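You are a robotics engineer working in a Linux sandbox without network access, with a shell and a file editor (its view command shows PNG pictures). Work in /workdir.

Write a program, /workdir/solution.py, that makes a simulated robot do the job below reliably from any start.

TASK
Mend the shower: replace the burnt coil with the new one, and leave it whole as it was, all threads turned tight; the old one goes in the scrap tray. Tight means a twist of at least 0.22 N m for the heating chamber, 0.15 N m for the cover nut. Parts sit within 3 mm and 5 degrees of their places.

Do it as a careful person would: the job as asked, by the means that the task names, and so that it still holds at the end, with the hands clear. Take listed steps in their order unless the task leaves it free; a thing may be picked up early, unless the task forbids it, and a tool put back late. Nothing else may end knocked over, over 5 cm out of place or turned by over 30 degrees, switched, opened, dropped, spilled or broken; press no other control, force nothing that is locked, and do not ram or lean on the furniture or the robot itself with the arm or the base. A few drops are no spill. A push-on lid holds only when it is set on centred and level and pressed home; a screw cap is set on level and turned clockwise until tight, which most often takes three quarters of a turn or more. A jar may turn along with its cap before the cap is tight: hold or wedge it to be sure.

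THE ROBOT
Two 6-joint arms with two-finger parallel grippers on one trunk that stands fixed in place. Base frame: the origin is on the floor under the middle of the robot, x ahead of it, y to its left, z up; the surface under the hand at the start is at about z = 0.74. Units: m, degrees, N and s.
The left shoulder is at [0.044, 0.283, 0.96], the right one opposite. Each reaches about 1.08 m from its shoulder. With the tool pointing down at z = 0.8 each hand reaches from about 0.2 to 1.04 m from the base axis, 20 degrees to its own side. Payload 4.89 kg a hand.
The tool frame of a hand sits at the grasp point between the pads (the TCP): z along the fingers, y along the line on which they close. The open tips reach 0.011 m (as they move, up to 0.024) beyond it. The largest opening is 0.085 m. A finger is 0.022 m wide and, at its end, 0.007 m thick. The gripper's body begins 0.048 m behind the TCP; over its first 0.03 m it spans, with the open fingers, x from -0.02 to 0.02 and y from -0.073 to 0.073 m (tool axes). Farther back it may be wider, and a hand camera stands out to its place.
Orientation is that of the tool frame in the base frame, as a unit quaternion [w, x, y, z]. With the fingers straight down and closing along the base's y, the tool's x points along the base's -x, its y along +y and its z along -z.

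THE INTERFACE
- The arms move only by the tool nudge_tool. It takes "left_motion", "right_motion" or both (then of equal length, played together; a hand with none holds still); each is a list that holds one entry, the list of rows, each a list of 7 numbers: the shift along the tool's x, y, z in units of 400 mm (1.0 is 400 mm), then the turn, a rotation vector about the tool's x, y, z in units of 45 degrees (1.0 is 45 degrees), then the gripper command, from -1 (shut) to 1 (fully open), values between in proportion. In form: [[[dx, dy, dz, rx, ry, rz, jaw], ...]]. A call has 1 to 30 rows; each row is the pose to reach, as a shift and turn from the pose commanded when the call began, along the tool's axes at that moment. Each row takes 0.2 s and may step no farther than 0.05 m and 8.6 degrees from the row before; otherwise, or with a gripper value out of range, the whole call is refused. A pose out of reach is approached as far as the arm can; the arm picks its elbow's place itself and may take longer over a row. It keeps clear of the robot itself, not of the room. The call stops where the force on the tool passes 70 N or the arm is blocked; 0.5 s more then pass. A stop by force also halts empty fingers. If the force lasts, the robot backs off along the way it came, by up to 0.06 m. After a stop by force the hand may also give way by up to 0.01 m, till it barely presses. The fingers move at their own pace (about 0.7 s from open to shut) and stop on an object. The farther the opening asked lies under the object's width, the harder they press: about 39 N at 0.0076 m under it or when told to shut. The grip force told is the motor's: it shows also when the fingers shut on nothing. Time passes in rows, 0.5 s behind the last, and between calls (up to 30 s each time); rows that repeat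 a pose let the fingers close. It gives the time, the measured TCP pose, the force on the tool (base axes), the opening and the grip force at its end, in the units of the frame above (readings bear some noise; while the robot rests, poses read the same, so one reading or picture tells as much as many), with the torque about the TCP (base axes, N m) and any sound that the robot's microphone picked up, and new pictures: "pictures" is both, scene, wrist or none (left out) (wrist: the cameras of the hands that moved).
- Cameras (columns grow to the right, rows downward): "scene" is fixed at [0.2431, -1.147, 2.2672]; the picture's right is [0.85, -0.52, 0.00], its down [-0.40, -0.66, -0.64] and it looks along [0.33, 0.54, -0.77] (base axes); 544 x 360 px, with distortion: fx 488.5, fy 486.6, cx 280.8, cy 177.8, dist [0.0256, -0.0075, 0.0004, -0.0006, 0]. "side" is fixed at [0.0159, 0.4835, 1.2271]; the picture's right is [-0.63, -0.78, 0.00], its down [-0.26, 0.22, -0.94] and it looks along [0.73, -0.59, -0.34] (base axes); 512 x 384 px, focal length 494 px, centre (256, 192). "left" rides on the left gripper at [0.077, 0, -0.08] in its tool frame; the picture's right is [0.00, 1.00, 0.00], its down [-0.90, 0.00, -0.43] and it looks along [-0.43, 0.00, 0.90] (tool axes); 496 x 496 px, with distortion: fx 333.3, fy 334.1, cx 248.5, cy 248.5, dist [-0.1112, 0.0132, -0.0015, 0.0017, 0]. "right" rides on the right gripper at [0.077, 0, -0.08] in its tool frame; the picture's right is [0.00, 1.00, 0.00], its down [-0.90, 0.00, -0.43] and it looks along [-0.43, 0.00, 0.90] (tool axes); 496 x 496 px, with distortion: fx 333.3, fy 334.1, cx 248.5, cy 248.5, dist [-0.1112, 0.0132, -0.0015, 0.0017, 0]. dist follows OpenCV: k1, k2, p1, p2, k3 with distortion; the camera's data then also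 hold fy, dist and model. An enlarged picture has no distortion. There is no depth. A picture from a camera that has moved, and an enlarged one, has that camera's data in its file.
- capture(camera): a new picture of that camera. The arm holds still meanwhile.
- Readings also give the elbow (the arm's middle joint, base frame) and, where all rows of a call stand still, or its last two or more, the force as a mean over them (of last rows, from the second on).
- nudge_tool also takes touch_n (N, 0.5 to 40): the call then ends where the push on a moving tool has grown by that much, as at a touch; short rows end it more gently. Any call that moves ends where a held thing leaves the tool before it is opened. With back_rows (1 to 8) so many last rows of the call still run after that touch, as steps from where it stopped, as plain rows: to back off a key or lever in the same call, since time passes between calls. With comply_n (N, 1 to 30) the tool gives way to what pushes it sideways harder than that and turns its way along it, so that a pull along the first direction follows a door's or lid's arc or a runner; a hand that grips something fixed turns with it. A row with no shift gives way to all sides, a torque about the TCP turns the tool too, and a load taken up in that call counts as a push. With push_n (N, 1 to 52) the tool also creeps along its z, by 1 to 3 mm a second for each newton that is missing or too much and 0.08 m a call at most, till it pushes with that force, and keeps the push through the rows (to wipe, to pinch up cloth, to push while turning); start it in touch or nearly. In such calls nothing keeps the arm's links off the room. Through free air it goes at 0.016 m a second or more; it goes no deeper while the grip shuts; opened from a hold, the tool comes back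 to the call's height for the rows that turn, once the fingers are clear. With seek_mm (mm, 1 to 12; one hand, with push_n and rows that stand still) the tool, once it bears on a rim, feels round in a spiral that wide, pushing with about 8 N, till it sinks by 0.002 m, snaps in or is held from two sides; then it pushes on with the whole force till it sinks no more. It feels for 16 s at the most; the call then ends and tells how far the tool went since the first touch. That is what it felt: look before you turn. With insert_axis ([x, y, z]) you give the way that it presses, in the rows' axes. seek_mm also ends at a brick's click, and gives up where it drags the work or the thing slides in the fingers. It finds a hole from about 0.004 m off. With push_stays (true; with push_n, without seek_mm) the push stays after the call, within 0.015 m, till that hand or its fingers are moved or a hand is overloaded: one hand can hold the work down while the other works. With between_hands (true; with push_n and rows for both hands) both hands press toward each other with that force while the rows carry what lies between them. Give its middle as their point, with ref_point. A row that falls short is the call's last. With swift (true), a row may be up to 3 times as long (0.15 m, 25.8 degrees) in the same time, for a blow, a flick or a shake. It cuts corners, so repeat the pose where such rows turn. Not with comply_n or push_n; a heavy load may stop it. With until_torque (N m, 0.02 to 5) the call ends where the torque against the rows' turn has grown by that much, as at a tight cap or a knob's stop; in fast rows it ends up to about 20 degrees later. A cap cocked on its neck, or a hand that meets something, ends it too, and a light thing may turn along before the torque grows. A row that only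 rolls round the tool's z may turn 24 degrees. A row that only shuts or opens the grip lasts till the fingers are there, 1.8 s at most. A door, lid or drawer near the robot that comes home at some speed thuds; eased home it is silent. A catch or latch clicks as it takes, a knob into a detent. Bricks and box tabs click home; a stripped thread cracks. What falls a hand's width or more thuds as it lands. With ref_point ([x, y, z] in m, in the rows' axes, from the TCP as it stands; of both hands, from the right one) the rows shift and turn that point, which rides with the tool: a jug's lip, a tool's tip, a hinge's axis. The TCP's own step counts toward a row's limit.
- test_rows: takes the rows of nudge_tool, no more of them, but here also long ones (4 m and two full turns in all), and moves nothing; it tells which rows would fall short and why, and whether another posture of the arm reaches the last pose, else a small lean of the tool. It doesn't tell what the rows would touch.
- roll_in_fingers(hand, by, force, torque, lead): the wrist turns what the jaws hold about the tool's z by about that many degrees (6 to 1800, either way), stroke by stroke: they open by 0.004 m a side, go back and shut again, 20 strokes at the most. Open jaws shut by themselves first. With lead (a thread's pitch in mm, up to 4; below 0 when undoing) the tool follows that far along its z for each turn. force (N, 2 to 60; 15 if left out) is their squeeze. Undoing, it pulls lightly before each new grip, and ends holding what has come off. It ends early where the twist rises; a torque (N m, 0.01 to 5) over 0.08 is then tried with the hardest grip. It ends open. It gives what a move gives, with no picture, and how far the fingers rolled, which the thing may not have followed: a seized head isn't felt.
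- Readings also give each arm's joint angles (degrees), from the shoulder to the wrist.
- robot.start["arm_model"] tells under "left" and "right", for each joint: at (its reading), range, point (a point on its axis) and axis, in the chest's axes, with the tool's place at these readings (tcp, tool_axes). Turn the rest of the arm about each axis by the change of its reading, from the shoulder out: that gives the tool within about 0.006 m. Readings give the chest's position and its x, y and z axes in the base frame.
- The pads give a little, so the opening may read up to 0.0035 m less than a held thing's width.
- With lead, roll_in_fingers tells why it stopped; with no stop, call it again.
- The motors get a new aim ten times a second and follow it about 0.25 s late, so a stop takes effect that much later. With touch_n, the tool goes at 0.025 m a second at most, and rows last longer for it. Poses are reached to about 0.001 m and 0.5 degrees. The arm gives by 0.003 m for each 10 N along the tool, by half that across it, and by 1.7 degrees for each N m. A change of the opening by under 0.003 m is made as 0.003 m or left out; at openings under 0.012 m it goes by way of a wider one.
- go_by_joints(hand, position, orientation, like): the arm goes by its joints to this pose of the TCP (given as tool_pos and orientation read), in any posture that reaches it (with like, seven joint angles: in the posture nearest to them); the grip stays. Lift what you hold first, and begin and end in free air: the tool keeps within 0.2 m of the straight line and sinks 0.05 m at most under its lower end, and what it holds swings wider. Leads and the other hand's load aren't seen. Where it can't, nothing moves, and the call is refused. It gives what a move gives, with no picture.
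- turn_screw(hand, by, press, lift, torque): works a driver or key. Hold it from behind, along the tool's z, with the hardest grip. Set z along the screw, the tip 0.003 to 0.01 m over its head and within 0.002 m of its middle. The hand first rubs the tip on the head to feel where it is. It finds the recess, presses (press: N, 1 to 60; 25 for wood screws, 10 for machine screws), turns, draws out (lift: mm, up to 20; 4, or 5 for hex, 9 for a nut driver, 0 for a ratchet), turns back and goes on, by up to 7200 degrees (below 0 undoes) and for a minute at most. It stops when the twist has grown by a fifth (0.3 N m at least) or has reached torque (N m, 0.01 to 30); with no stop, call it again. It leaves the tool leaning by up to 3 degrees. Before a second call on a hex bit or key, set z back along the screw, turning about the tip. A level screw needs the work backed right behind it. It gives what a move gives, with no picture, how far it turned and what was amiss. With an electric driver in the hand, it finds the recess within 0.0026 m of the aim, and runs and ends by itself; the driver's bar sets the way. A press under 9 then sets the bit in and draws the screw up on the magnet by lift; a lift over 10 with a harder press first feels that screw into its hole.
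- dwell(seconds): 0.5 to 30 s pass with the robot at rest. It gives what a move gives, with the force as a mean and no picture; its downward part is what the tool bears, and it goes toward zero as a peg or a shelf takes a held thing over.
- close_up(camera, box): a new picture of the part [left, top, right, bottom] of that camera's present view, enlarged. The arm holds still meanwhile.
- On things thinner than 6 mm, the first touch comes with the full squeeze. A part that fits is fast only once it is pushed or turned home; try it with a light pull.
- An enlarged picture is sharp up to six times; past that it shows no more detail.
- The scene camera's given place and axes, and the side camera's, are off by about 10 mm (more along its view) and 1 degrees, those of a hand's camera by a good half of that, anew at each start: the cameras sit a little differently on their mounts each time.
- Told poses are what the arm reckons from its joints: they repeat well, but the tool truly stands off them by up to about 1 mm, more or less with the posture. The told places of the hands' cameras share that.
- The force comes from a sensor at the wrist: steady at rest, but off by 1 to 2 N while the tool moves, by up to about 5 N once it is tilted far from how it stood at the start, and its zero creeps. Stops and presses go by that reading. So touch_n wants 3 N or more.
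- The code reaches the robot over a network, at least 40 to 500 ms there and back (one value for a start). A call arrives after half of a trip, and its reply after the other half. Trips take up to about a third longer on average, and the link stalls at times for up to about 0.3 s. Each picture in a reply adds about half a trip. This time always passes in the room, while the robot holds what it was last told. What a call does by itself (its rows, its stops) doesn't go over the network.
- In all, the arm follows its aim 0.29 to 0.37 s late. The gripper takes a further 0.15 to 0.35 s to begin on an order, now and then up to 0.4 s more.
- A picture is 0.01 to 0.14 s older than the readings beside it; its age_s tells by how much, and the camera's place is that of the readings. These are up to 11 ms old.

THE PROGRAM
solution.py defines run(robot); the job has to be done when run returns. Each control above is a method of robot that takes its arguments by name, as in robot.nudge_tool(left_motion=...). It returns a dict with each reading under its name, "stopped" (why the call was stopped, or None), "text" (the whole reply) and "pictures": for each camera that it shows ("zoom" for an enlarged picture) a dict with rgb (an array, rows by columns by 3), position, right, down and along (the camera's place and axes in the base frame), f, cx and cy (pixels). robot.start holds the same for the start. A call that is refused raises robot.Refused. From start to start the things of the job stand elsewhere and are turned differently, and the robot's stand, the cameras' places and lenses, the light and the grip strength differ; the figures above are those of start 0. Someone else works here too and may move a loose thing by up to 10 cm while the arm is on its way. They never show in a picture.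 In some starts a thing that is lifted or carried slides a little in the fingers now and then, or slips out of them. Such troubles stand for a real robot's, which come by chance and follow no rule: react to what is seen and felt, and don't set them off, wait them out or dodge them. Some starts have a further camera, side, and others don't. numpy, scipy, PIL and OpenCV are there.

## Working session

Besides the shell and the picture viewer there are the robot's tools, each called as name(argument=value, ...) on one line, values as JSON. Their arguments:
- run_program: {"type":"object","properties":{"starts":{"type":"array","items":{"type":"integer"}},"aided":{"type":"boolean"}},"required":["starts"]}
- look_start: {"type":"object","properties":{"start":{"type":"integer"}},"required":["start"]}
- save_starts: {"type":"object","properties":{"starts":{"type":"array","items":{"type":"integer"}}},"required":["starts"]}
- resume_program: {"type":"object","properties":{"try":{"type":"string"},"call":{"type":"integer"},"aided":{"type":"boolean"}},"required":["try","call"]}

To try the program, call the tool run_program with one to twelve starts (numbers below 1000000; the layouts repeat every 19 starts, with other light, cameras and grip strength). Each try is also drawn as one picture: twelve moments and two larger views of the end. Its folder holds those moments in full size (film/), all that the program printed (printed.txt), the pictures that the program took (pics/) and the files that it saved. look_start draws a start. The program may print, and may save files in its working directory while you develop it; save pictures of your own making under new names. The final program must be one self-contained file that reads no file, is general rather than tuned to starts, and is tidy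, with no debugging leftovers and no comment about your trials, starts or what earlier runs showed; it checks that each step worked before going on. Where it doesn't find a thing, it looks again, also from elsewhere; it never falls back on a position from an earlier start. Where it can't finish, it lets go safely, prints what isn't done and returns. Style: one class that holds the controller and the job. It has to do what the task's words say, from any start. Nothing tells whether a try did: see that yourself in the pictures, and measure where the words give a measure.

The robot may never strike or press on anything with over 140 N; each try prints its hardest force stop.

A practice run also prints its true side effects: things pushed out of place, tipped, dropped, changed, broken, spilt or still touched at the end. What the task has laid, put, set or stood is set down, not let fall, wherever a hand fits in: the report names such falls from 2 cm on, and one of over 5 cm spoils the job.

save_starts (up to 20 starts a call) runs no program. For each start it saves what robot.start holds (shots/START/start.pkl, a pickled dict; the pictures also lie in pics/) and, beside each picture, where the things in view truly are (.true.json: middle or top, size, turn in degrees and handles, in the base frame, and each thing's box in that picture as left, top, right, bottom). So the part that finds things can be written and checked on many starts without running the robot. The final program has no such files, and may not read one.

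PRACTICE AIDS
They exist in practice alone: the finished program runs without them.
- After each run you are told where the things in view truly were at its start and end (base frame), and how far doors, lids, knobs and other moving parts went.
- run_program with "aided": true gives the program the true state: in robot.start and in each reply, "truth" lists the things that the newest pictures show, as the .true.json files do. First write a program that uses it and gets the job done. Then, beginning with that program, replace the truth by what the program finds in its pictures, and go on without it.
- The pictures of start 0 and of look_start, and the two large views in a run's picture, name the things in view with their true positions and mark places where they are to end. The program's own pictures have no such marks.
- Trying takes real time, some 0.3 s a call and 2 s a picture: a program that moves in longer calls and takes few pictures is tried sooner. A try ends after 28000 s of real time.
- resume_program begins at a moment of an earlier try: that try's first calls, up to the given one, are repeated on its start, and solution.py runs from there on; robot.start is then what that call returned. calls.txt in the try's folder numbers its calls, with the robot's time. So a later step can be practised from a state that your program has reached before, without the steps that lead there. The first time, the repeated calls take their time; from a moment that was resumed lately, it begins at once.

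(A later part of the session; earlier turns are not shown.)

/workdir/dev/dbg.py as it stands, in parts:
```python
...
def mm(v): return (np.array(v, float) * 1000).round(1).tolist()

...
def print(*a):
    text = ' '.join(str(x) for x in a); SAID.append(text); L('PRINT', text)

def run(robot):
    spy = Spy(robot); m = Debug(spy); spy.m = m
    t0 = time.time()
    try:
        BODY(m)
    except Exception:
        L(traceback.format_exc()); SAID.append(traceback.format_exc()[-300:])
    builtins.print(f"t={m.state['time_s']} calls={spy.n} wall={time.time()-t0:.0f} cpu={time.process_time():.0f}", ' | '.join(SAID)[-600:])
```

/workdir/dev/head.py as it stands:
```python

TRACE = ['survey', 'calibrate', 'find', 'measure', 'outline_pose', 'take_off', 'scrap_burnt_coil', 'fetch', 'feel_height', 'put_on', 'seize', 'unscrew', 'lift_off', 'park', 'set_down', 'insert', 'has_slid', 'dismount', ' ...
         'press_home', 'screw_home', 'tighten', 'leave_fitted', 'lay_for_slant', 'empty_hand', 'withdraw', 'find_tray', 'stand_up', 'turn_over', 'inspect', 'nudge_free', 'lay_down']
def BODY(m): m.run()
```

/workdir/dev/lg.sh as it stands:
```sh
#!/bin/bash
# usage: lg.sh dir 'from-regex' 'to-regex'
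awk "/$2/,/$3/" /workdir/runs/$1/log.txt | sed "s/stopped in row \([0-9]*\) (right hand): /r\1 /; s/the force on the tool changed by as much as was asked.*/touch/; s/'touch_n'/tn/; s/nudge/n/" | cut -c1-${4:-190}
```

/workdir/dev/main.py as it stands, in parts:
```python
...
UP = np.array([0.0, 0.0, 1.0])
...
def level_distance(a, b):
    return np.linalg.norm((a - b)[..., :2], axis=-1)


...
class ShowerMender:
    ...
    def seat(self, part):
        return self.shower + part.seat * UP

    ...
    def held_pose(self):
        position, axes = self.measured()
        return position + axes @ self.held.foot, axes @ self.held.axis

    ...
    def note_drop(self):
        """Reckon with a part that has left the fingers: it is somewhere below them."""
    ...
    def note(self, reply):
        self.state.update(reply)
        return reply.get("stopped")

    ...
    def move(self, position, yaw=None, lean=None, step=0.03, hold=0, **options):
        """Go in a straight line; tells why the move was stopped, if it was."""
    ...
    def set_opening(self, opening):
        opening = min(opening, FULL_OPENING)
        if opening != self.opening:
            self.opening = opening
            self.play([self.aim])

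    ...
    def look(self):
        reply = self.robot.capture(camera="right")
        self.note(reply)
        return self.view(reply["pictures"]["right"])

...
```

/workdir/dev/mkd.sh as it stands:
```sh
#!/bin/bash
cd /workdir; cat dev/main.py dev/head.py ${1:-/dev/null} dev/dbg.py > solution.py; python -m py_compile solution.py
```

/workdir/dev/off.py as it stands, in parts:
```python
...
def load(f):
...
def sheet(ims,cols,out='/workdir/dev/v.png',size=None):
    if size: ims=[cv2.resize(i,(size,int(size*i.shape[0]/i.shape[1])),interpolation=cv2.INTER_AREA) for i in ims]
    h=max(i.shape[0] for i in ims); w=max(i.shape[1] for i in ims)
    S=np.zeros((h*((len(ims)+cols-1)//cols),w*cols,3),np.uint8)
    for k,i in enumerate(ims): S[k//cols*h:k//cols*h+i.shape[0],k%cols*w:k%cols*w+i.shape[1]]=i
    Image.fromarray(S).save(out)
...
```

```bash
cd /workdir; python dev/sm.py 024 14; dev/lg.sh 024_start104 '^> screw_home.cover' '^< mount' 200 | sed 's/inhand.*tilt=.//; s/STOP.*/STOP/' | cut -c1-150;  dev/lg.sh 024_start106 '^> screw_home.cover' '^< mount' 200 | sed 's/inhand.*tilt=.//; s/STOP.*/STOP/' | cut -c1-150 | tail -22
```

```text
024_start100 OK
   #80 take_off(cover nut)/has_slid inhand [0.6, 0.1, 10.6] tilt 0
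   scrap_burnt_coil() #151 51 go_by_joints REFUSED it found no way there; nothing moved
   scrap_burnt_coil() #169 69 go_by_joints REFUSED it found no way there; nothing moved
   #200 put_on(heating chamber)/mount inhand [11.0, 0.0, 32.0] tilt 0
   put_on(heating chamber) Trying again: the heating chamber slipped out of the fingers.
   #258 put_on(rubber washer)/mount inhand [1.0, -0.2, -4.6] tilt 0
   put_on(rubber washer) has_slid -> True  [0.22 0.6 ]
   #261 put_on(rubber washer)/feel_into_place inhand [0.1, 0.2, -0.0] tilt 0
   seek put_on(cover nut) #278
024_start101 OK
024_start102 OK
   seek put_on(new coil) #197
024_start103 OK
   #94 take_off(rubber washer)/set_down inhand [0.6, -19.1, 71.4] tilt 0
   take_off(rubber washer) #94 tool; the commanded pose is now the measured one heard: thud
   take_off(rubber washer) Trying again: the rubber washer slipped out of the fingers.
   #270 put_on(cover nut)/mount inhand [26.5, 15.7, 57.0] tilt 0
   put_on(cover nut) Trying again: the cover nut slipped out of the fingers.
024_start104 OK
   #211 put_on(heating chamber)/mount inhand [-0.2, -1.0, 3.3] tilt 0
   put_on(heating chamber) has_slid -> True  [0.33 0.47]
   #214 put_on(heating chamber)/feel_into_place inhand [-0.0, -0.9, -0.0] tilt 0
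024_start105 OK
   #96 take_off(rubber washer)/has_slid inhand [0.1, -0.0, 6.7] tilt 0
   take_off(rubber washer) Trying again: the rubber washer slipped out of the fingers.
   seek put_on(heating chamber) #214
   seek put_on(heating chamber) #216
024_start106 OK
   #228 put_on(spray cover)/mount inhand [2.1, 0.3, 6.6] tilt 0
   put_on(spray cover) has_slid -> True  [0.13 0.34]
   #231 put_on(spray cover)/feel_into_place inhand [0.4, 0.3, 0.2] tilt 0
024_start107 OK
   put_on(spray cover) Trying again: the fingers missed the spray cover.
024_start108 OK
   seek put_on(cover nut) #263
024_start109 OK
024_start110 OK
024_start111 OK
   scrap_burnt_coil() #169 69 go_by_joints REFUSED it found no way there; nothing moved
> screw_home(cover nut)
  #277 t=606.0 n1  p=[809.7, -200.7, 948.0] F=[-0.9, -0.6, 2.7] Tz=0.02 w=31.8 g=43.7 j6=-160.1  
  #278 t=610.7 n18 {'until_torque': 0.09999999999999999} p=[809.1, -201.0, 944.8] F=[-0.8, -0.5, -2.8] Tz=0.04 w=31.8 g=44.0 j6=159.9  
  #279 t=612.6 n1  p=[810.4, -200.5, 945.9] F=[-0.4, -0.3, 0.2] Tz=0.02 w=43.7 g=0.0 j6=160.1 
  #280 t=613.9 n1  p=[810.4, -200.5, 945.9] F=[-0.5, -0.3, 0.1] Tz=0.03 w=43.7 g=0.1 j6=160.1 
  #281 t=618.0 n15  p=[810.3, -200.7, 945.8] F=[-0.4, -0.2, -0.4] Tz=0.03 w=43.7 g=0.0 j6=-159.8 
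  #282 t=619.9 n1  p=[810.2, -200.9, 945.9] F=[-0.3, -0.8, 0.1] Tz=0.03 w=31.4 g=43.8 j6=-159.8 
  #283 t=625.0 n18 {'until_torque': 0.09999999999999999} p=[810.2, -200.5, 944.9] F=[0.0, -0.1, 1.0] Tz=0.05 w=31.4 g=44.0 j6=160.1  
  #284 t=626.6 n1  p=[810.2, -200.5, 944.9] F=[0.0, 0.0, 0.7] Tz=0.03 w=43.3 g=0.1 j6=160.2 
  #285 t=627.9 n1  p=[810.1, -200.5, 944.9] F=[0.0, 0.1, 1.2] Tz=0.03 w=43.3 g=0.1 j6=160.2 
  #286 t=632.0 n15  p=[810.2, -200.6, 945.0] F=[-0.4, 0.2, 0.1] Tz=0.03 w=43.3 g=0.0 j6=-160.0 
  #287 t=634.4 n1  p=[810.1, -200.7, 945.2] F=[-0.5, -0.1, 0.5] Tz=0.04 w=31.4 g=43.6 j6=-160.0 
  #288 t=639.1 n18 {'until_torque': 0.09999999999999999} p=[809.9, -200.7, 944.2] F=[0.5, 0.0, 1.5] Tz=0.05 w=31.4 g=43.7 j6=160.0  
  #289 t=640.8 n1  p=[809.9, -200.7, 944.2] F=[-0.1, -0.3, 0.3] Tz=0.03 w=43.7 g=0.0 j6=160.0 
  #290 t=642.1 n1  p=[809.9, -200.7, 944.2] F=[0.0, -0.7, 0.4] Tz=0.04 w=43.7 g=0.0 j6=160.0 
  #291 t=646.2 n15  p=[810.2, -200.7, 943.6] F=[-0.1, 0.2, 0.3] Tz=0.03 w=43.7 g=0.1 j6=-159.9 
  #292 t=648.7 n1  p=[810.2, -200.8, 943.8] F=[0.0, 0.4, 0.6] Tz=0.03 w=31.8 g=44.1 j6=-159.9 
  #293 t=653.4 n18 {'until_torque': 0.09999999999999999} p=[809.9, -200.6, 942.6] F=[0.4, 0.0, 0.6] Tz=0.05 w=31.4 g=43.7 j6=159.8  
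  #294 t=655.1 n1  p=[809.9, -200.6, 942.6] F=[0.0, -0.2, 0.6] Tz=0.03 w=43.7 g=0.0 j6=159.9 
  #295 t=656.4 n1  p=[809.9, -200.6, 942.6] F=[-0.1, -0.1, 0.6] Tz=0.03 w=43.7 g=0.1 j6=159.9 
  #296 t=660.5 n15  p=[809.9, -200.6, 942.7] F=[0.3, -0.2, 0.1] Tz=0.02 w=43.7 g=0.0 j6=-160.0 
  #297 t=662.1 n1  p=[809.9, -200.8, 942.8] F=[0.0, -0.2, 0.6] Tz=0.03 w=31.4 g=43.5 j6=-160.0 
  #298 t=666.8 n18 {'until_torque': 0.09999999999999999} p=[809.8, -200.7, 941.7] F=[0.4, -0.2, 0.0] Tz=0.04 w=31.4 g=43.6 j6=160.1  
  #299 t=668.5 n1  p=[809.8, -200.7, 941.7] F=[0.3, -0.2, 0.2] Tz=0.01 w=43.3 g=0.0 j6=160.1 
  #300 t=669.7 n1  p=[809.8, -200.7, 941.7] F=[0.1, -0.3, 0.2] Tz=0.02 w=43.3 g=0.1 j6=160.1 
  #301 t=673.8 n15  p=[809.8, -200.8, 941.7] F=[0.5, 0.3, 0.2] Tz=0.03 w=43.3 g=0.0 j6=-160.2 
  #302 t=676.2 n1  p=[809.8, -200.8, 941.9] F=[0.6, 0.0, 0.4] Tz=0.03 w=31.8 g=43.6 j6=-160.2 
  #303 t=680.9 n18 {'until_torque': 0.09999999999999999} p=[810.0, -200.6, 940.8] F=[0.4, 0.0, 1.1] Tz=0.06 w=31.8 g=43.7 j6=159.8  
  #304 t=682.5 n1  p=[810.0, -200.6, 940.7] F=[0.0, 0.0, 0.7] Tz=0.03 w=43.7 g=0.1 j6=159.9 
  #305 t=683.8 n1  p=[810.0, -200.6, 940.8] F=[-0.2, 0.1, 0.8] Tz=0.03 w=43.7 g=0.1 j6=159.9 
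  #306 t=687.9 n15  p=[810.0, -200.7, 940.3] F=[0.3, 0.5, 0.0] Tz=0.03 w=43.7 g=0.0 j6=-159.5 
  #307 t=690.4 n1  p=[810.0, -200.7, 940.5] F=[0.3, 0.8, 0.0] Tz=0.02 w=31.4 g=43.5 j6=-159.5 
  #308 t=695.5 n18 {'until_torque': 0.09999999999999999} p=[809.9, -200.5, 939.3] F=[0.4, -0.1, 0.3] Tz=0.04 w=31.4 g=43.9 j6=160.0  
  #309 t=697.2 n1  p=[809.9, -200.5, 939.3] F=[0.3, -0.2, 0.2] Tz=0.02 w=43.7 g=0.1 j6=160.0 
  #310 t=698.6 n1  p=[809.9, -200.5, 939.3] F=[0.1, 0.0, 0.3] Tz=0.02 w=43.7 g=0.0 j6=160.0 
  #311 t=702.7 n15  p=[809.9, -200.5, 939.3] F=[0.0, 0.4, 0.5] Tz=0.02 w=43.7 g=0.1 j6=-160.2 
  #312 t=704.6 n1  p=[809.9, -200.7, 939.3] F=[-0.3, -0.3, 1.0] Tz=0.02 w=31.4 g=44.0 j6=-160.2 
  #313 t=707.7 n18 {'until_torque': 0.09999999999999999} p=[809.6, -200.7, 938.8] F=[0.0, -0.1, 0.9] Tz=-0.14 w=31.4 g=44.3 j6=4.3  STOP
> tighten(cover nut)
  #314 t=709.0 n1  p=[809.6, -200.7, 938.8] F=[0.3, -0.3, 0.5] Tz=0.26 w=31.4 g=43.7 j6=8.1  
  #315 t=710.2 n1  p=[809.6, -200.6, 938.8] F=[0.0, -0.1, 0.0] Tz=0.37 w=31.4 g=43.9 j6=13.1  
  #316 t=711.5 n1  p=[809.6, -200.6, 938.8] F=[0.4, 0.5, 0.4] Tz=0.44 w=31.4 g=43.6 j6=18.0  
< tighten -> True err=[-0.4, -0.7, -0.4] truth=[0.81, -0.2, 0.921] yaw=94.0 tilt=0 fresh=True 
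  #317 t=713.5 n1  p=[809.6, -200.7, 938.8] F=[0.2, 0.5, 0.4] Tz=0.02 w=47.4 g=0.1 j6=18.8 
< mount -> None err=[-0.1, -0.7, -0.6] truth=[0.81, -0.2, 0.921] yaw=94.0 tilt=0 fresh=True 
  #282 t=581.3 n18 {'until_torque': 0.09999999999999999} p=[810.3, -100.1, 939.2] F=[0.3, 0.6, 0.8] Tz=-0.02 w=31.6 g=32.8 j6=159.8  
  #283 t=582.8 n1  p=[810.3, -100.2, 939.2] F=[0.3, 0.2, 0.7] Tz=-0.03 w=43.6 g=0.0 j6=159.9 
  #284 t=583.9 n1  p=[810.3, -100.2, 939.2] F=[0.3, 0.3, 0.8] Tz=-0.03 w=43.6 g=0.0 j6=159.9 
  #285 t=587.7 n15  p=[810.3, -100.2, 938.9] F=[0.6, 0.4, 0.3] Tz=0.03 w=43.6 g=0.1 j6=-159.9 
  #286 t=589.8 n1  p=[810.3, -100.2, 939.1] F=[0.3, 0.3, 0.6] Tz=0.04 w=31.6 g=32.6 j6=-160.0 
  #287 t=594.3 n18 {'until_torque': 0.09999999999999999} p=[810.2, -100.3, 937.7] F=[0.2, 0.7, 0.5] Tz=-0.02 w=31.6 g=32.4 j6=160.4  
  #288 t=595.8 n1  p=[810.2, -100.3, 937.7] F=[0.0, 0.5, 0.4] Tz=-0.04 w=43.2 g=0.0 j6=160.4 
  #289 t=596.9 n1  p=[810.2, -100.4, 937.7] F=[0.2, 0.4, 0.4] Tz=-0.04 w=43.2 g=0.0 j6=160.4 
  #290 t=600.7 n15  p=[810.3, -100.4, 937.7] F=[0.1, 0.8, 0.5] Tz=-0.01 w=43.2 g=0.0 j6=-160.2 
  #291 t=603.0 n1  p=[810.4, -100.3, 937.9] F=[0.4, 1.2, 0.7] Tz=0.0 w=32.0 g=32.7 j6=-160.2 
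  #292 t=606.9 n18 {'until_torque': 0.09999999999999999} p=[810.2, -100.5, 937.2] F=[0.6, 0.2, 0.6] Tz=-0.3 w=31.6 g=32.5 j6=83.3  STOP
> tighten(cover nut)
  #293 t=608.3 n1  p=[810.1, -100.5, 937.2] F=[-0.1, 0.4, 0.6] Tz=-0.02 w=43.6 g=0.0 j6=82.1 
  #294 t=609.4 n1  p=[810.1, -100.5, 937.2] F=[0.1, 0.6, 0.6] Tz=-0.02 w=43.6 g=0.0 j6=82.1 
  #295 t=611.3 n5  p=[810.2, -100.5, 937.2] F=[0.5, 0.2, 0.6] Tz=-0.03 w=43.6 g=0.1 j6=-18.0 
  #296 t=613.4 n1  p=[810.2, -100.4, 937.2] F=[0.7, -0.2, 0.8] Tz=-0.02 w=31.6 g=32.3 j6=-18.0 
  #297 t=614.5 n1  p=[810.3, -100.4, 937.2] F=[0.7, 0.1, 0.5] Tz=0.29 w=31.6 g=32.6 j6=-13.6  
  #298 t=615.5 n1  p=[810.3, -100.4, 937.2] F=[0.1, -0.1, 0.3] Tz=0.38 w=31.6 g=33.4 j6=-8.9  
  #299 t=616.6 n1  p=[810.3, -100.5, 937.2] F=[0.2, 0.1, 0.4] Tz=0.39 w=31.6 g=32.9 j6=-3.9  
< tighten -> True err=[0.3, -0.6, -0.4] truth=[0.81, -0.1, 0.921] yaw=-28.0 tilt=0 fresh=True 
  #300 t=618.1 n1  p=[810.3, -100.5, 937.2] F=[0.5, 0.6, 0.3] Tz=-0.01 w=47.2 g=0.0 j6=-2.9 
< mount -> None err=[0.1, -0.6, -0.2] truth=[0.81, -0.1, 0.921] yaw=-29.0 tilt=0 fresh=True 
```

```bash
cd /workdir; f() { dev/lg.sh "$1" "$2" "$3" 230 | sed 's/F=\(\[[^]]*\]\) Tz=[^ ]* /F=\1 /; s/ g=[^ ]* j6=[^ ]*//; s/the right tool went/went/' | cut -c1-175 | head -$4; echo ====; }; f 024_start100 '#77 ' '#86 ' 20; f 024_start105 '#93 ' '#104 ' 32;  f 024_start105 '#210 ' '#219 ' 20; f 024_start108 '#259 ' '#266 ' 14; f 024_start100 '#274 ' '#281 ' 14
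```

```text
  #77 t=None close {'box': [156, 230, 356, 430]}
< has_slid -> False  [0.83 0.83]
> park()
> set_down([0.7, -0.1, 0.7396], 15.77)
  #78 t=174.0 n22  p=[699.5, -99.7, 791.9] F=[0.0, 1.6, -0.9] w=31.8 inhand=[-0.4, -0.4, -0.9] tilt=0 
> has_slid()
  #79 t=None close {'box': [156, 230, 356, 430]}
< has_slid -> False  [0.38 0.38]
  #80 t=177.3 n12 {tn: 4} p=[700.5, -99.9, 778.4] F=[-0.5, 0.4, 0.9] w=31.5 inhand=[0.6, 0.1, 10.6] tilt=0 STOP r7 touch
  #81 t=178.7 n8 {tn: 4} p=[700.5, -99.9, 778.4] F=[-0.7, 0.6, 1.0] w=31.5 inhand=[0.6, 0.1, 10.6] tilt=0 STOP r3 touch
  #82 t=180.3 n1  p=[700.6, -99.9, 778.4] F=[-0.8, 0.5, 0.1] w=47.6 
> find(cover nut)
> measure(cover nut, [0.7005, -0.0999, 0.7606])
  #83 t=182.2 n1  p=[700.6, -99.9, 778.4] F=[-0.5, 0.4, 0.3] w=85.1 
  #84 t=184.0 n3  p=[690.6, -102.7, 844.6] F=[-0.2, 1.2, -0.7] w=85.1 
  #85 t=None close {'box': [180, 195, 327, 343]}
> outline_pose(view, cover nut)
< outline_pose -> ([0.7002, -0.0996, 0.7396], [0.0, 0.0, 1.0])  0.16050245542098854
< measure -> True err=[0.2, 0.4, -0.4] truth=[0.7, -0.1, 0.75] yaw=-177.0 tilt=0 fresh=True 
> empty_hand()
====
  #93 t=None close {'box': [160, 209, 362, 411]}
< has_slid -> False  [0.64 0.64]
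> park()
> set_down([0.76, -0.06, 0.7398], 17.41)
  #94 t=212.7 n12  p=[759.4, -60.3, 789.6] F=[0.0, -0.3, 0.3] w=34.8 inhand=[0.3, 0.4, -0.4] tilt=0 
> has_slid()
  #95 t=None close {'box': [160, 209, 362, 411]}
< has_slid -> False  [0.56 0.56]
  #96 t=216.4 n12 {tn: 4} p=[760.1, -60.0, 771.7] F=[0.1, 0.8, 1.2] w=28.1 inhand=[0.1, -0.0, 6.7] tilt=0 STOP r9 the held thing left the tool; the commanded pose is now the m
! set_down: the rubber washer slipped out of the fingers
! park: the rubber washer slipped out of the fingers
! take_off: the rubber washer slipped out of the fingers
PRINT Trying again: the rubber washer slipped out of the fingers.
> empty_hand()
> take_off(rubber washer)
> find(rubber washer)
> measure(rubber washer, [0.7601, -0.06, 0.7438])
  #97 t=218.3 n1  p=[760.1, -60.0, 771.7] F=[0.0, 0.3, 0.3] w=85.1 
  #98 t=220.0 n3  p=[750.4, -62.8, 834.7] F=[0.0, -0.2, -0.2] w=85.1 
  #99 t=None close {'box': [178, 173, 332, 327]}
> outline_pose(view, rubber washer)
< outline_pose -> ([0.76, -0.0593, 0.7398], [0.0, 0.0, 1.0])  0.2642955023656925
< measure -> True err=[-0.0, 0.7, -0.2] truth=[0.76, -0.06, 0.744] yaw=-87.0 tilt=0 fresh=True 
> empty_hand()
> take_off(spray cover)
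> dismount(spray cover, 10)
> seize(spray cover, ([0.8568, -0.2006, 0.9156], 6.065, 10, 0.04))
  #100 t=222.6 n1  p=[750.5, -62.7, 834.5] F=[-0.1, -0.4, 0.0] w=58.1 
  #101 t=225.5 n9  p=[856.6, -200.7, 995.2] F=[0.4, 0.4, 0.4] w=58.1 
  #102 t=226.7 go_by  p=[856.6, -200.6, 995.4] F=[-0.2, 0.6, 0.5] w=58.1 
  #103 t=231.0 n16 {tn: 6} p=[856.4, -200.5, 915.7] F=[-0.1, 0.2, 1.0] w=58.1 
  #104 t=233.8 n1  p=[856.4, -200.5, 915.8] F=[-0.3, 0.4, 1.2] w=39.6 
====
  #210 t=471.6 go_by  p=[859.8, -200.3, 943.3] F=[-0.3, -0.7, -0.1] w=52.2 inhand=[0.2, -0.4, 2.6] tilt=0 
> has_slid()
  #211 t=None close {'box': [0, 0, 496, 496]}
< has_slid -> False  [0.37 0.44]
> feel_into_place(heating chamber)
  #212 t=477.8 n21 {tn: 4} p=[859.5, -200.2, 889.4] F=[-0.5, -0.8, 0.8] w=52.2 inhand=[0.5, -0.3, 2.7] tilt=0 STOP r21 touch
  #213 t=479.1 n3 {tn: 4} p=[859.5, -200.2, 889.4] F=[-0.6, -1.2, 1.2] w=52.2 inhand=[0.5, -0.3, 2.7] tilt=0 STOP r2 touch
  #214 t=496.8 n3 {'push_n': 6, 'seek_mm': 5} p=[859.5, -200.1, 889.2] F=[-17.7, -8.1, 8.0] w=52.2 inhand=[0.6, -0.3, 2.5] tilt=0  went since the first touch: [0.0, 0.0001, -0
  #215 t=498.3 n3 {tn: 4} p=[859.5, -200.1, 889.2] F=[-4.9, -1.6, 1.3] w=52.2 inhand=[0.6, -0.3, 2.5] tilt=0 STOP r3 touch
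  #216 t=516.0 n3 {'push_n': 6, 'seek_mm': 5} p=[859.7, -200.1, 888.5] F=[-18.1, -4.8, 8.0] w=52.2 inhand=[0.6, -0.2, 1.8] tilt=0  went since the first touch: [0.0001, 0.0, -0
  #217 t=517.5 n3 {tn: 4} p=[859.7, -200.2, 888.5] F=[-6.1, -2.5, 1.8] w=52.2 inhand=[0.6, -0.3, 1.8] tilt=0 STOP r3 touch
< feel_into_place -> True err=[0.7, -299.6, -80.3] truth=[0.86, -0.2, 0.874] yaw=154.0 tilt=0 fresh=True 7.0
> screw_home(heating chamber)
  #218 t=518.8 n1  p=[859.5, -200.1, 888.5] F=[-4.4, -2.4, 3.4] w=52.2 inhand=[0.6, -0.2, 1.8] tilt=0 
  #219 t=523.5 n18 {'until_torque': 0.15} p=[859.5, -200.5, 886.5] F=[-6.5, -2.2, 4.9] w=52.2 inhand=[0.8, -0.3, 1.8] tilt=0 
====
  #259 t=517.2 go_by  p=[809.8, -100.2, 968.1] F=[-1.1, 0.6, -0.1] w=32.0 inhand=[1.3, 0.7, -0.3] tilt=0 
> has_slid()
  #260 t=None close {'box': [147, 227, 360, 440]}
< has_slid -> False  [0.33 0.35]
> feel_into_place(cover nut)
  #261 t=520.5 n9 {tn: 4} p=[809.4, -100.1, 947.8] F=[-1.3, 1.0, -0.3] w=32.0 inhand=[0.6, -0.2, -0.6] tilt=0 STOP r9 touch
  #262 t=521.8 n3 {tn: 4} p=[809.5, -100.3, 948.7] F=[-0.8, 0.3, 0.1] w=32.0 inhand=[0.6, 0.6, 0.3] tilt=0 STOP r3 touch
  #263 t=526.6 n3 {'push_n': 6, 'seek_mm': 5} p=[808.5, -100.3, 946.0] F=[0.9, 1.1, -0.2] w=32.0 inhand=[1.3, 0.7, -0.4] tilt=1 STOP r3 it sank and bears again, or is held fro
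  #264 t=527.9 n2 {tn: 4} p=[808.5, -100.2, 946.0] F=[0.5, 0.3, 0.2] w=32.0 inhand=[1.3, -0.3, -0.4] tilt=1 STOP r2 touch
< feel_into_place -> True err=[-149.1, 0.3, -179.3] truth=[0.81, -0.1, 0.929] yaw=-10.0 tilt=1 fresh=True 8.1
> screw_home(cover nut)
  #265 t=528.9 n1  p=[809.5, -100.1, 945.8] F=[-1.2, 0.6, 2.5] w=32.0 inhand=[0.5, 0.9, -0.6] tilt=0 
  #266 t=534.5 n18 {'until_torque': 0.09999999999999999} p=[809.5, -100.3, 944.7] F=[-0.9, 0.5, 3.1] w=32.0 inhand=[0.6, 0.0, 0.3] tilt=0 
====
  #274 t=574.0 go_by  p=[860.6, -99.7, 968.5] F=[-0.6, 0.6, -1.4] w=31.1 inhand=[0.6, 0.2, -0.2] tilt=0 
> has_slid()
  #275 t=None close {'box': [156, 230, 356, 431]}
< has_slid -> False  [0.37 0.39]
> feel_into_place(cover nut)
  #276 t=577.6 n9 {tn: 4} p=[860.3, -99.8, 948.9] F=[-1.0, -0.2, -0.6] w=31.1 inhand=[0.9, 0.1, -0.8] tilt=0 STOP r9 touch
  #277 t=579.1 n3 {tn: 4} p=[860.1, -99.8, 948.8] F=[-0.4, 0.0, -0.8] w=31.1 inhand=[1.1, 0.0, 0.1] tilt=0 STOP r3 touch
  #278 t=584.5 n3 {'push_n': 6, 'seek_mm': 5} p=[859.3, -100.1, 945.6] F=[-1.2, -0.2, -0.4] w=31.1 inhand=[0.9, -0.2, -0.1] tilt=0 STOP r3 it sank and bears again, or is held 
  #279 t=586.0 n2 {tn: 4} p=[859.2, -100.1, 945.6] F=[-0.1, 0.5, -0.5] w=31.1 inhand=[1.0, -0.1, -0.1] tilt=0 STOP r2 touch
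< feel_into_place -> True err=[-159.9, 0.5, -178.4] truth=[0.86, -0.1, 0.928] yaw=-20.0 tilt=0 fresh=True 7.3
> screw_home(cover nut)
  #280 t=587.2 n1  p=[859.3, -100.1, 945.6] F=[-4.3, -0.4, 0.9] w=31.1 inhand=[0.9, -0.2, -0.1] tilt=0 
  #281 t=592.5 n18 {'until_torque': 0.09999999999999999} p=[859.4, -100.3, 944.5] F=[-1.0, -1.7, 2.4] w=31.1 inhand=[0.8, 0.2, -0.2] tilt=0 
====
```

```bash
cd /workdir; cat > dev/x3.py <<'E'
def BODY(m):
    rng = np.random.default_rng(int(m.robot.start['right_tool_pos'][0] * 1e4) + int(m.robot.start['pictures']['right']['rgb'].sum()) % 1000)
    keep, done = m.has_slid, set()
    def has_slid():
        part = m.held.part
        over = level_distance(m.held_pose()[0], m.shower) < 0.02
        key = part.name, m.phase
        if over and key not in done:
            done.add(key)
            if rng.random() < 0.4:
                down = rng.uniform(0, 0.014) * (rng.random() < 0.6)
                if down: m.move(m.aim[0] - down * UP)
                m.set_opening(m.held.width + 0.006)
                m.note(m.robot.dwell(seconds=0.5)); m.look()
                t = m.robot.truth[part.name]
                print('DROP', part.name, m.phase, round(down * 1000), 'at', mm(np.array(t['centre']) - m.seat(part) - part.length / 2 * UP), 'tilt', t['tilt'])
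                m.note_drop()
        return keep()
    m.has_slid = has_slid
    for name in ('dismount', 'mount'):
        def wrapped(*a, f=getattr(m, name), name=name):
            m.phase = name
            return f(*a)
        setattr(m, name, wrapped)
    m.run()
E
sed -i "s/' | '.join(SAID)\[-600:\]/SAID[-1][-200:]/" dev/dbg.py; dev/mkd.sh dev/x3.py
```

```text
(no output)
```

run_program(starts=[112,113,114,115,116,117,118,119,120,121,122,123], aided=true)

```text
start 112: the program ran to its end; ended at 726 s after 354 calls; force stops 0; side effects: none; picture: runs/025_start112/film.png
truly, at the start (base frame, m): spray cover middle [0.86, -0.2, 0.859], turned -90.0 degrees; rubber washer middle [0.86, -0.2, 0.907], turned -90.0 degrees; new coil middle [0.788, -0.39, 0.753], turned -51.0 degrees; cover nut middle [0.86, -0.2, 0.921], turned -90.0 degrees; shower scrap top [0.82, 0.13, 0.744], turned -90.0 degrees
truly, at the end (base frame, m): spray cover middle [0.861, -0.2, 0.859], turned -90.0 degrees; rubber washer middle [0.859, -0.2, 0.907], turned -90.0 degrees; new coil middle [0.86, -0.2, 0.834], turned -172.0 degrees; heating chamber middle [0.86, -0.2, 0.869], turned 148.0 degrees; cover nut middle [0.86, -0.2, 0.921], turned -25.0 degrees; burnt coil middle [0.816, 0.125, 0.769], turned -69.0 degrees; shower scrap top [0.82, 0.13, 0.744], turned -90.0 degrees
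t=726.3 calls=354 wall=1005 cpu=12 The shower is mended.

start 113: the program ran to its end; ended at 668 s after 311 calls; force stops 0; side effects: none; picture: runs/025_start113/film.png
truly, at the start (base frame, m): spray cover middle [0.76, -0.15, 0.859], turned -90.0 degrees; rubber washer middle [0.76, -0.15, 0.907], turned -90.0 degrees; new coil middle [0.753, -0.27, 0.753], turned 62.0 degrees; cover nut middle [0.76, -0.15, 0.921], turned -90.0 degrees; shower scrap top [0.72, 0.18, 0.744], turned -90.0 degrees; scrap tray middle [0.72, 0.18, 0.751], turned -90.0 degrees
truly, at the end (base frame, m): spray cover middle [0.76, -0.15, 0.859], turned -90.0 degrees; rubber washer middle [0.759, -0.15, 0.907], turned -93.0 degrees; new coil middle [0.76, -0.15, 0.834], turned -175.0 degrees; heating chamber middle [0.76, -0.15, 0.869], turned 148.0 degrees; cover nut middle [0.76, -0.15, 0.921], turned -28.0 degrees; burnt coil middle [0.717, 0.177, 0.769], turned -68.0 degrees; shower scrap top [0.72, 0.18, 0.744], turned -90.0 degrees
t=668.0 calls=311 wall=974 cpu=10 The shower is mended.

start 114: the program ran to its end; ended at 774 s after 420 calls; force stops 0; side effects: none; picture: runs/025_start114/film.png
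truly, at the start (base frame, m): spray cover middle [0.76, -0.1, 0.859], turned -90.0 degrees; rubber washer middle [0.76, -0.1, 0.907], turned -90.0 degrees; new coil middle [0.783, -0.382, 0.753], turned -135.0 degrees; cover nut middle [0.76, -0.1, 0.921], turned -90.0 degrees; shower scrap top [0.72, 0.23, 0.744], turned -90.0 degrees
truly, at the end (base frame, m): spray cover middle [0.761, -0.1, 0.859], turned -90.0 degrees; rubber washer middle [0.76, -0.1, 0.907], turned -91.0 degrees; new coil middle [0.76, -0.1, 0.834], turned -152.0 degrees; heating chamber middle [0.76, -0.1, 0.869], turned 149.0 degrees; cover nut middle [0.76, -0.1, 0.921], turned -39.0 degrees; shower scrap top [0.72, 0.23, 0.744], turned -90.0 degrees
t=774.0 calls=420 wall=1066 cpu=15 The shower is mended.

start 115: the program ran to its end; ended at 585 s after 334 calls; force stops 0; side effects: none; picture: runs/025_start115/film.png
truly, at the start (base frame, m): spray cover middle [0.91, -0.2, 0.859], turned -90.0 degrees; rubber washer middle [0.91, -0.2, 0.907], turned -90.0 degrees; new coil middle [0.771, -0.262, 0.753], turned 98.0 degrees; cover nut middle [0.91, -0.2, 0.921], turned -90.0 degrees; shower scrap top [0.87, 0.13, 0.744], turned -90.0 degrees
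truly, at the end (base frame, m): scale sieve middle [0.64, -0.219, 0.804], turned -5.0 degrees; spray cover middle [0.679, -0.42, 0.784], turned -111.0 degrees; rubber washer middle [0.86, -0.36, 0.744], turned -101.0 degrees; new coil middle [0.771, -0.262, 0.753], turned 98.0 degrees; heating chamber middle [0.64, -0.22, 0.794], turned -5.0 degrees; cover nut middle [0.761, -0.14, 0.75], turned -163.0 degrees; burnt coil middle [0.912, -0.202, 0.834], turned -13.0 degrees; shower scrap top [0.87, 0.13, 0.744], turned -90.0 degrees
t=585.2 calls=334 wall=686 cpu=11 Stopped: the fingers missed the burnt coil. Not done: scrap the burnt coil, fit the new coil, fit the heating chamber, fit the spray cover, fit the rubber washer, fit the cover nut.

start 116: the program ran to its end; ended at 900 s after 431 calls; force stops 0; side effects: none; picture: runs/025_start116/film.png
truly, at the start (base frame, m): spray cover middle [0.91, -0.2, 0.859], turned -90.0 degrees; rubber washer middle [0.91, -0.2, 0.907], turned -90.0 degrees; new coil middle [0.821, -0.221, 0.753], turned -100.0 degrees; cover nut middle [0.91, -0.2, 0.921], turned -90.0 degrees; shower scrap top [0.87, 0.13, 0.744], turned -90.0 degrees
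truly, at the end (base frame, m): spray cover middle [0.91, -0.199, 0.859], turned -90.0 degrees; rubber washer middle [0.91, -0.2, 0.907], turned -127.0 degrees; new coil middle [0.91, -0.2, 0.834], turned -163.0 degrees; heating chamber middle [0.91, -0.2, 0.869], turned 151.0 degrees; cover nut middle [0.91, -0.2, 0.921], turned -66.0 degrees; burnt coil middle [0.866, 0.128, 0.769], turned -70.0 degrees; shower scrap top [0.87, 0.13, 0.744], turned -90.0 degrees
t=899.9 calls=431 wall=1268 cpu=16 The shower is mended.

start 117: the program ran to its end; ended at 845 s after 428 calls; force stops 0; side effects: none; picture: runs/025_start117/film.png
truly, at the start (base frame, m): spray cover middle [0.86, -0.2, 0.859], turned -90.0 degrees; rubber washer middle [0.86, -0.2, 0.907], turned -90.0 degrees; new coil middle [0.688, -0.209, 0.753], turned -68.0 degrees; cover nut middle [0.86, -0.2, 0.921], turned -90.0 degrees; shower scrap top [0.82, 0.13, 0.744], turned -90.0 degrees
truly, at the end (base frame, m): spray cover middle [0.861, -0.2, 0.859], turned -90.0 degrees; rubber washer middle [0.86, -0.2, 0.907], turned -130.0 degrees; new coil middle [0.86, -0.2, 0.834], turned 169.0 degrees; heating chamber middle [0.86, -0.2, 0.869], turned 150.0 degrees; cover nut middle [0.86, -0.2, 0.921], turned 15.0 degrees; burnt coil middle [0.815, 0.124, 0.769], turned -69.0 degrees; shower scrap top [0.82, 0.13, 0.744], turned -90.0 degrees
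t=844.6 calls=428 wall=1184 cpu=15 The shower is mended.

start 118: the program ran to its end; ended at 834 s after 418 calls; force stops 0; side effects: none; picture: runs/025_start118/film.png
truly, at the start (base frame, m): spray cover middle [0.86, -0.15, 0.859], turned -90.0 degrees; rubber washer middle [0.86, -0.15, 0.907], turned -90.0 degrees; new coil middle [0.939, -0.348, 0.753], turned -30.0 degrees; cover nut middle [0.86, -0.15, 0.921], turned -90.0 degrees; shower scrap top [0.82, 0.18, 0.744], turned -90.0 degrees
truly, at the end (base frame, m): spray cover middle [0.86, -0.15, 0.859], turned -91.0 degrees; rubber washer middle [0.861, -0.15, 0.907], turned -137.0 degrees; new coil middle [0.86, -0.15, 0.834], turned -161.0 degrees; heating chamber middle [0.86, -0.15, 0.869], turned 148.0 degrees; cover nut middle [0.86, -0.15, 0.921], turned -69.0 degrees; burnt coil middle [0.816, 0.177, 0.769], turned -70.0 degrees; shower scrap top [0.82, 0.18, 0.744], turned -90.0 degrees
t=833.7 calls=418 wall=1135 cpu=15 The shower is mended.

start 119: the program ran to its end; ended at 780 s after 386 calls; force stops 0; side effects: none; picture: runs/025_start119/film.png
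truly, at the start (base frame, m): spray cover middle [0.86, -0.1, 0.859], turned -90.0 degrees; rubber washer middle [0.86, -0.1, 0.907], turned -90.0 degrees; new coil middle [0.876, -0.263, 0.753], turned 96.0 degrees; cover nut middle [0.86, -0.1, 0.921], turned -90.0 degrees; shower scrap top [0.82, 0.23, 0.744], turned -90.0 degrees
truly, at the end (base frame, m): spray cover middle [0.859, -0.1, 0.859], turned -92.0 degrees; rubber washer middle [0.86, -0.1, 0.907], turned -134.0 degrees; new coil middle [0.86, -0.1, 0.834], turned 159.0 degrees; heating chamber middle [0.86, -0.1, 0.869], turned 143.0 degrees; cover nut middle [0.86, -0.1, 0.921], turned -104.0 degrees; shower scrap top [0.82, 0.23, 0.744], turned -90.0 degrees
t=779.4 calls=386 wall=1080 cpu=14 The shower is mended.

start 120: the program ran to its end; ended at 840 s after 464 calls; force stops 0; side effects: none; picture: runs/025_start120/film.png
truly, at the start (base frame, m): spray cover middle [0.76, -0.1, 0.859], turned -90.0 degrees; rubber washer middle [0.76, -0.1, 0.907], turned -90.0 degrees; new coil middle [0.58, -0.415, 0.753], turned 63.0 degrees; cover nut middle [0.76, -0.1, 0.921], turned -90.0 degrees; shower scrap top [0.72, 0.23, 0.744], turned -90.0 degrees
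truly, at the end (base frame, m): spray cover middle [0.76, -0.1, 0.859], turned -86.0 degrees; rubber washer middle [0.759, -0.1, 0.907], turned -130.0 degrees; new coil middle [0.76, -0.1, 0.834], turned -169.0 degrees; heating chamber middle [0.76, -0.1, 0.869], turned 151.0 degrees; cover nut middle [0.76, -0.1, 0.921], turned -61.0 degrees; burnt coil middle [0.715, 0.228, 0.769], turned -60.0 degrees; shower scrap top [0.72, 0.23, 0.744], turned -90.0 degrees
t=840.5 calls=464 wall=1173 cpu=15 The shower is mended.

start 121: the program ran to its end; ended at 956 s after 432 calls; force stops 0; side effects: none; picture: runs/025_start121/film.png
truly, at the start (base frame, m): spray cover middle [0.81, -0.25, 0.859], turned -90.0 degrees; rubber washer middle [0.81, -0.25, 0.907], turned -90.0 degrees; new coil middle [0.702, -0.303, 0.753], turned 82.0 degrees; cover nut middle [0.81, -0.25, 0.921], turned -90.0 degrees; shower scrap top [0.77, 0.08, 0.744], turned -90.0 degrees
truly, at the end (base frame, m): spray cover middle [0.81, -0.25, 0.859], turned -90.0 degrees; rubber washer middle [0.81, -0.25, 0.907], turned -132.0 degrees; new coil middle [0.81, -0.25, 0.834], turned 174.0 degrees; heating chamber middle [0.81, -0.25, 0.869], turned 150.0 degrees; cover nut middle [0.81, -0.25, 0.921], turned -33.0 degrees; burnt coil middle [0.764, 0.077, 0.769], turned -63.0 degrees; shower scrap top [0.77, 0.08, 0.744], turned -90.0 degrees
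t=955.3 calls=432 wall=1261 cpu=15 The shower is mended.

start 122: the program ran to its end; ended at 886 s after 396 calls; force stops 0; side effects: none; picture: runs/025_start122/film.png
truly, at the start (base frame, m): spray cover middle [0.76, -0.2, 0.859], turned -90.0 degrees; rubber washer middle [0.76, -0.2, 0.907], turned -90.0 degrees; new coil middle [0.631, -0.482, 0.753], turned -8.0 degrees; cover nut middle [0.76, -0.2, 0.921], turned -90.0 degrees; shower scrap top [0.72, 0.13, 0.744], turned -90.0 degrees
truly, at the end (base frame, m): spray cover middle [0.761, -0.201, 0.859], turned -90.0 degrees; rubber washer middle [0.76, -0.201, 0.907], turned -62.0 degrees; new coil middle [0.76, -0.2, 0.834], turned -162.0 degrees; heating chamber middle [0.76, -0.2, 0.869], turned 152.0 degrees; cover nut middle [0.76, -0.2, 0.921], turned -24.0 degrees; burnt coil middle [0.716, 0.126, 0.769], turned -67.0 degrees; shower scrap top [0.72, 0.13, 0.744], turned -90.0 degrees
t=885.9 calls=396 wall=1164 cpu=14 The shower is mended.

start 123: the program ran to its end; ended at 845 s after 458 calls; force stops 0; side effects: none; picture: runs/025_start123/film.png
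truly, at the start (base frame, m): spray cover middle [0.81, -0.2, 0.859], turned -90.0 degrees; rubber washer middle [0.81, -0.2, 0.907], turned -90.0 degrees; new coil middle [0.832, -0.395, 0.753], turned 128.0 degrees; cover nut middle [0.81, -0.2, 0.921], turned -90.0 degrees; shower scrap top [0.77, 0.13, 0.744], turned -90.0 degrees
truly, at the end (base frame, m): spray cover middle [0.811, -0.2, 0.859], turned -87.0 degrees; rubber washer middle [0.809, -0.2, 0.907], turned -89.0 degrees; new coil middle [0.81, -0.2, 0.834], turned 156.0 degrees; heating chamber middle [0.81, -0.2, 0.869], turned 159.0 degrees; cover nut middle [0.81, -0.2, 0.921], turned -11.0 degrees; shower scrap top [0.77, 0.13, 0.744], turned -90.0 degrees
t=844.6 calls=458 wall=1166 cpu=16 The shower is mended.
```

```bash
cd /workdir; grep -h "^PRINT DROP" runs/025*/log.txt | sed 's/PRINT DROP //' | sort | cut -c1-90; echo; for d in runs/025*; do echo $(basename $d) $(grep "^PRINT Try" $d/log.txt | grep -v slipped | sed 's/PRINT Trying again: //' | uniq -c | tr -s ' ' | tr '\n' ';' | cut -c1-260); done
```

```text
burnt coil dismount 0 at [-3.0, -12.3, 4.7] tilt 36
burnt coil dismount 0 at [0.0, 0.5, 1.8] tilt 0
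burnt coil dismount 12 at [-0.5, 0.4, 1.3] tilt 0
burnt coil dismount 3 at [-0.0, -0.0, 1.8] tilt 0
cover nut dismount 0 at [-0.0, -0.0, 7.3] tilt 0
cover nut dismount 0 at [0.1, -0.1, 7.2] tilt 0
cover nut dismount 1 at [0.1, -0.7, 7.2] tilt 0
cover nut dismount 4 at [-0.2, 0.6, 7.2] tilt 0
cover nut dismount 4 at [0.0, 0.5, 7.3] tilt 0
cover nut dismount 5 at [0.1, -0.4, 7.6] tilt 0
cover nut mount 0 at [-0.0, -0.0, 7.3] tilt 0
cover nut mount 13 at [-0.1, 0.1, 8.0] tilt 0
heating chamber dismount 0 at [-0.1, 0.1, 6.0] tilt 0
heating chamber dismount 0 at [-0.5, 0.4, 4.8] tilt 0
heating chamber dismount 6 at [0.0, -0.3, 5.2] tilt 0
heating chamber dismount 7 at [-0.0, -0.0, 5.3] tilt 0
heating chamber dismount 7 at [-0.2, 0.6, 5.2] tilt 0
heating chamber dismount 8 at [0.0, 0.5, 5.3] tilt 0
heating chamber mount 0 at [-0.2, 0.6, 5.2] tilt 0
heating chamber mount 0 at [0.1, -0.7, 5.2] tilt 0
heating chamber mount 11 at [0.1, -0.4, 5.6] tilt 0
heating chamber mount 14 at [-0.2, 0.3, 5.2] tilt 0
heating chamber mount 7 at [-0.0, -0.0, 5.3] tilt 0
new coil dismount 1 at [0.0, 0.5, 1.8] tilt 0
new coil mount 0 at [0.0, 0.5, 1.8] tilt 0
new coil mount 1 at [-0.1, 0.1, 2.5] tilt 0
new coil mount 1 at [0.1, -0.1, 1.7] tilt 0
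new coil mount 10 at [0.1, -0.4, 2.1] tilt 0
rubber washer dismount 0 at [-0.5, 0.4, -0.2] tilt 0
rubber washer dismount 0 at [0.0, 0.5, 2.3] tilt 0
rubber washer dismount 0 at [0.1, 1.1, -0.3] tilt 0
rubber washer dismount 1 at [-0.1, 0.1, 1.0] tilt 0
rubber washer dismount 7 at [0.1, -0.7, 2.2] tilt 0
rubber washer dismount 9 at [-0.2, 1.3, 0.2] tilt 0
rubber washer mount 0 at [-1.2, 0.6, 0.2] tilt 0
rubber washer mount 0 at [-1.5, 0.4, -0.2] tilt 0
rubber washer mount 0 at [0.0, 0.5, 0.3] tilt 0
rubber washer mount 0 at [0.1, -0.4, 0.6] tilt 0
rubber washer mount 0 at [0.1, -1.7, 0.2] tilt 0
spray cover dismount 0 at [-1.1, 0.1, 0.5] tilt 0
spray cover dismount 0 at [0.0, 0.5, 2.8] tilt 0
spray cover dismount 0 at [0.1, -0.1, 2.7] tilt 0
spray cover dismount 10 at [-1.0, -0.0, 2.8] tilt 0
spray cover dismount 5 at [0.1, -0.7, 2.7] tilt 0
spray cover dismount 9 at [-0.1, -0.1, 0.3] tilt 0
spray cover dismount 9 at [-0.2, 0.3, -0.3] tilt 0
spray cover mount 0 at [-0.0, -0.0, -0.2] tilt 0
spray cover mount 0 at [-0.5, 0.4, -0.7] tilt 0
spray cover mount 0 at [0.1, -0.4, 0.1] tilt 0
spray cover mount 0 at [0.1, -0.7, -0.3] tilt 0
spray cover mount 11 at [-0.2, 0.3, -0.3] tilt 0
spray cover mount 7 at [-1.2, 1.6, -0.3] tilt 0
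spray cover mount 9 at [-0.1, -0.1, 0.3] tilt 0
spray cover mount 9 at [-0.1, -0.9, 0.5] tilt 0

025_start112 1 the fingers missed the spray cover.;
025_start113
025_start114 1 the fingers missed the rubber washer.;
025_start115 1 the fingers missed the burnt coil.; 1 the burnt coil was not found.; 1 the fingers missed the burnt coil.; 1 the burnt coil was not found.; 1 the fingers missed the burnt coil.; 1 the burnt coil was not found.;
025_start116
025_start117
025_start118
025_start119 1 the new coil has slid askew in the fingers.;
025_start120 1 the fingers missed the spray cover.;
025_start121
025_start122
025_start123
```

```bash
cd /workdir; grep -v "go_by\|outline\|measure\|captu\|close" runs/025_start115/log.txt | awk '/DROP burnt/{p=1} p' | grep -A4 "^> seize" | sed 's/Tz=[^ ]* //' | cut -c1-200 | head -40; grep -n "truth=" runs/025_start115/log.txt | grep -n "0.91" | tail -5 | cut -c1-200; cd dev; cat > t11.py <<'E'
from off import *
fs=sorted(glob.glob('/workdir/runs/025_start115/p*.pkl')); ims=[]
for f in fs:
    m,v=load(f); t=v.truth.get('burnt coil')
    if int(f[-7:-4])>160 and t and 'burnt coil' in v.fresh and len(ims)<8 and np.linalg.norm(v.position[:2]-m.shower[:2])<.08: print(f[-8:],v.tag,t['centre'],t['tilt']); ims.append(v.picture['rgb'])
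sheet(ims,4,size=350)
E
python t11.py
```

```text
> seize(burnt coil, ([0.9016, -0.2005, 0.8569], 5.754, 25, 0.0267))
  #178 t=328.8 nudge1  p=[764.2, 80.8, 989.3] F=[0.3, 0.0, 0.5] w=45.2 g=0.1 j6=-0.1 
  #179 t=331.7 nudge11  p=[901.0, -200.0, 913.0] F=[0.4, 0.3, 1.6] w=45.2 g=0.0 j6=-0.2 
  #181 t=335.1 nudge12 {'touch_n': 6} p=[902.0, -201.3, 879.9] F=[0.8, -0.4, 1.5] w=45.2 g=0.8 j6=-0.3 STOP stopped in row 9 (right hand): the force on the tool changed by as much as was asked; the co
  #182 t=336.3 nudge5 {'touch_n': 6} p=[901.8, -201.2, 878.8] F=[0.6, -0.8, 1.9] w=45.5 g=0.5 j6=-0.2 STOP stopped in row 3 (right hand): the force on the tool changed by as much as was asked; the com
--
> seize(burnt coil, ([0.9016, -0.2005, 0.8569], 5.754, 25, 0.0267))
  #224 t=400.5 nudge1  p=[764.5, 80.0, 990.1] F=[0.3, 0.2, 1.3] w=44.7 g=0.0 j6=0.0 
  #225 t=403.4 nudge11  p=[901.3, -200.2, 912.4] F=[1.0, 0.1, 0.6] w=44.7 g=0.0 j6=0.1 
  #227 t=407.1 nudge12 {'touch_n': 6} p=[901.7, -200.6, 873.7] F=[1.1, -0.2, 1.0] w=44.7 g=0.0 j6=0.1 STOP stopped in row 11 (right hand): the force on the tool changed by as much as was asked; the co
  #228 t=408.5 nudge4 {'touch_n': 6} p=[901.8, -201.3, 870.4] F=[0.7, -0.4, 2.1] w=44.7 g=0.6 j6=0.0 STOP stopped in row 4 (right hand): the force on the tool changed by as much as was asked; the comm
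--
> seize(burnt coil, ([0.9016, -0.2005, 0.8569], 5.754, 25, 0.0267))
  #275 t=486.6 nudge1  p=[765.4, 81.2, 990.1] F=[0.6, -0.3, 1.6] w=45.2 g=0.0 j6=0.0 
  #276 t=489.6 nudge11  p=[902.0, -199.9, 912.1] F=[0.2, 0.0, 1.4] w=45.2 g=0.0 j6=0.0 
  #278 t=493.4 nudge12 {'touch_n': 6} p=[901.8, -200.6, 870.1] F=[0.1, 0.1, 2.1] w=45.2 g=0.2 j6=-0.1 STOP stopped in row 12 (right hand): the force on the tool changed by as much as was asked; the co
  #279 t=494.6 nudge3 {'touch_n': 6} p=[902.0, -200.9, 869.6] F=[0.2, -0.9, 3.9] w=45.5 g=0.4 j6=0.0 STOP stopped in row 3 (right hand): the force on the tool changed by as much as was asked; the comm
--
> seize(burnt coil, ([0.9016, -0.2005, 0.8569], 5.754, 25, 0.0267))
  #326 t=568.6 nudge1  p=[765.0, 80.5, 990.5] F=[1.0, -0.5, 0.7] w=44.7 g=0.0 j6=-0.1 
  #327 t=571.5 nudge11  p=[901.4, -200.3, 913.2] F=[0.5, -0.4, 2.0] w=44.7 g=0.1 j6=-0.1 
  #329 t=575.4 nudge12 {'touch_n': 6} p=[901.7, -201.3, 869.2] F=[0.8, -0.2, 2.8] w=44.7 g=0.1 j6=-0.2 STOP stopped in row 12 (right hand): the force on the tool changed by as much as was asked; the c
  #330 t=576.6 nudge3 {'touch_n': 6} p=[902.4, -201.2, 869.1] F=[0.4, -1.1, 2.4] w=44.7 g=0.8 j6=-0.1 STOP stopped in row 3 (right hand): the force on the tool changed by as much as was asked; the com
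6:306:< measure -> False err=[-0.0, 7.3, 24.7] truth=[0.91, -0.207, 0.832] yaw=-63.0 tilt=70 fresh=True 
7:394:< measure -> False err=[-0.0, 2.3, 15.3] truth=[0.91, -0.202, 0.833] yaw=-19.0 tilt=84 fresh=True 
8:495:< measure -> False err=[-1.0, 1.3, 14.5] truth=[0.911, -0.201, 0.833] yaw=-18.0 tilt=84 fresh=True 
p171.pkl seize burnt coil [0.91, -0.2, 0.834] 0
p175.pkl lift_off burnt coil [0.907, -0.212, 0.838] 36
p190.pkl measure burnt coil [0.91, -0.207, 0.832] 70
p192.pkl outline_pose burnt coil [0.91, -0.207, 0.832] 70
p236.pkl measure burnt coil [0.91, -0.202, 0.833] 84
p238.pkl outline_pose burnt coil [0.91, -0.202, 0.833] 84
p287.pkl measure burnt coil [0.911, -0.201, 0.833] 84
p289.pkl outline_pose burnt coil [0.911, -0.201, 0.833] 84
```

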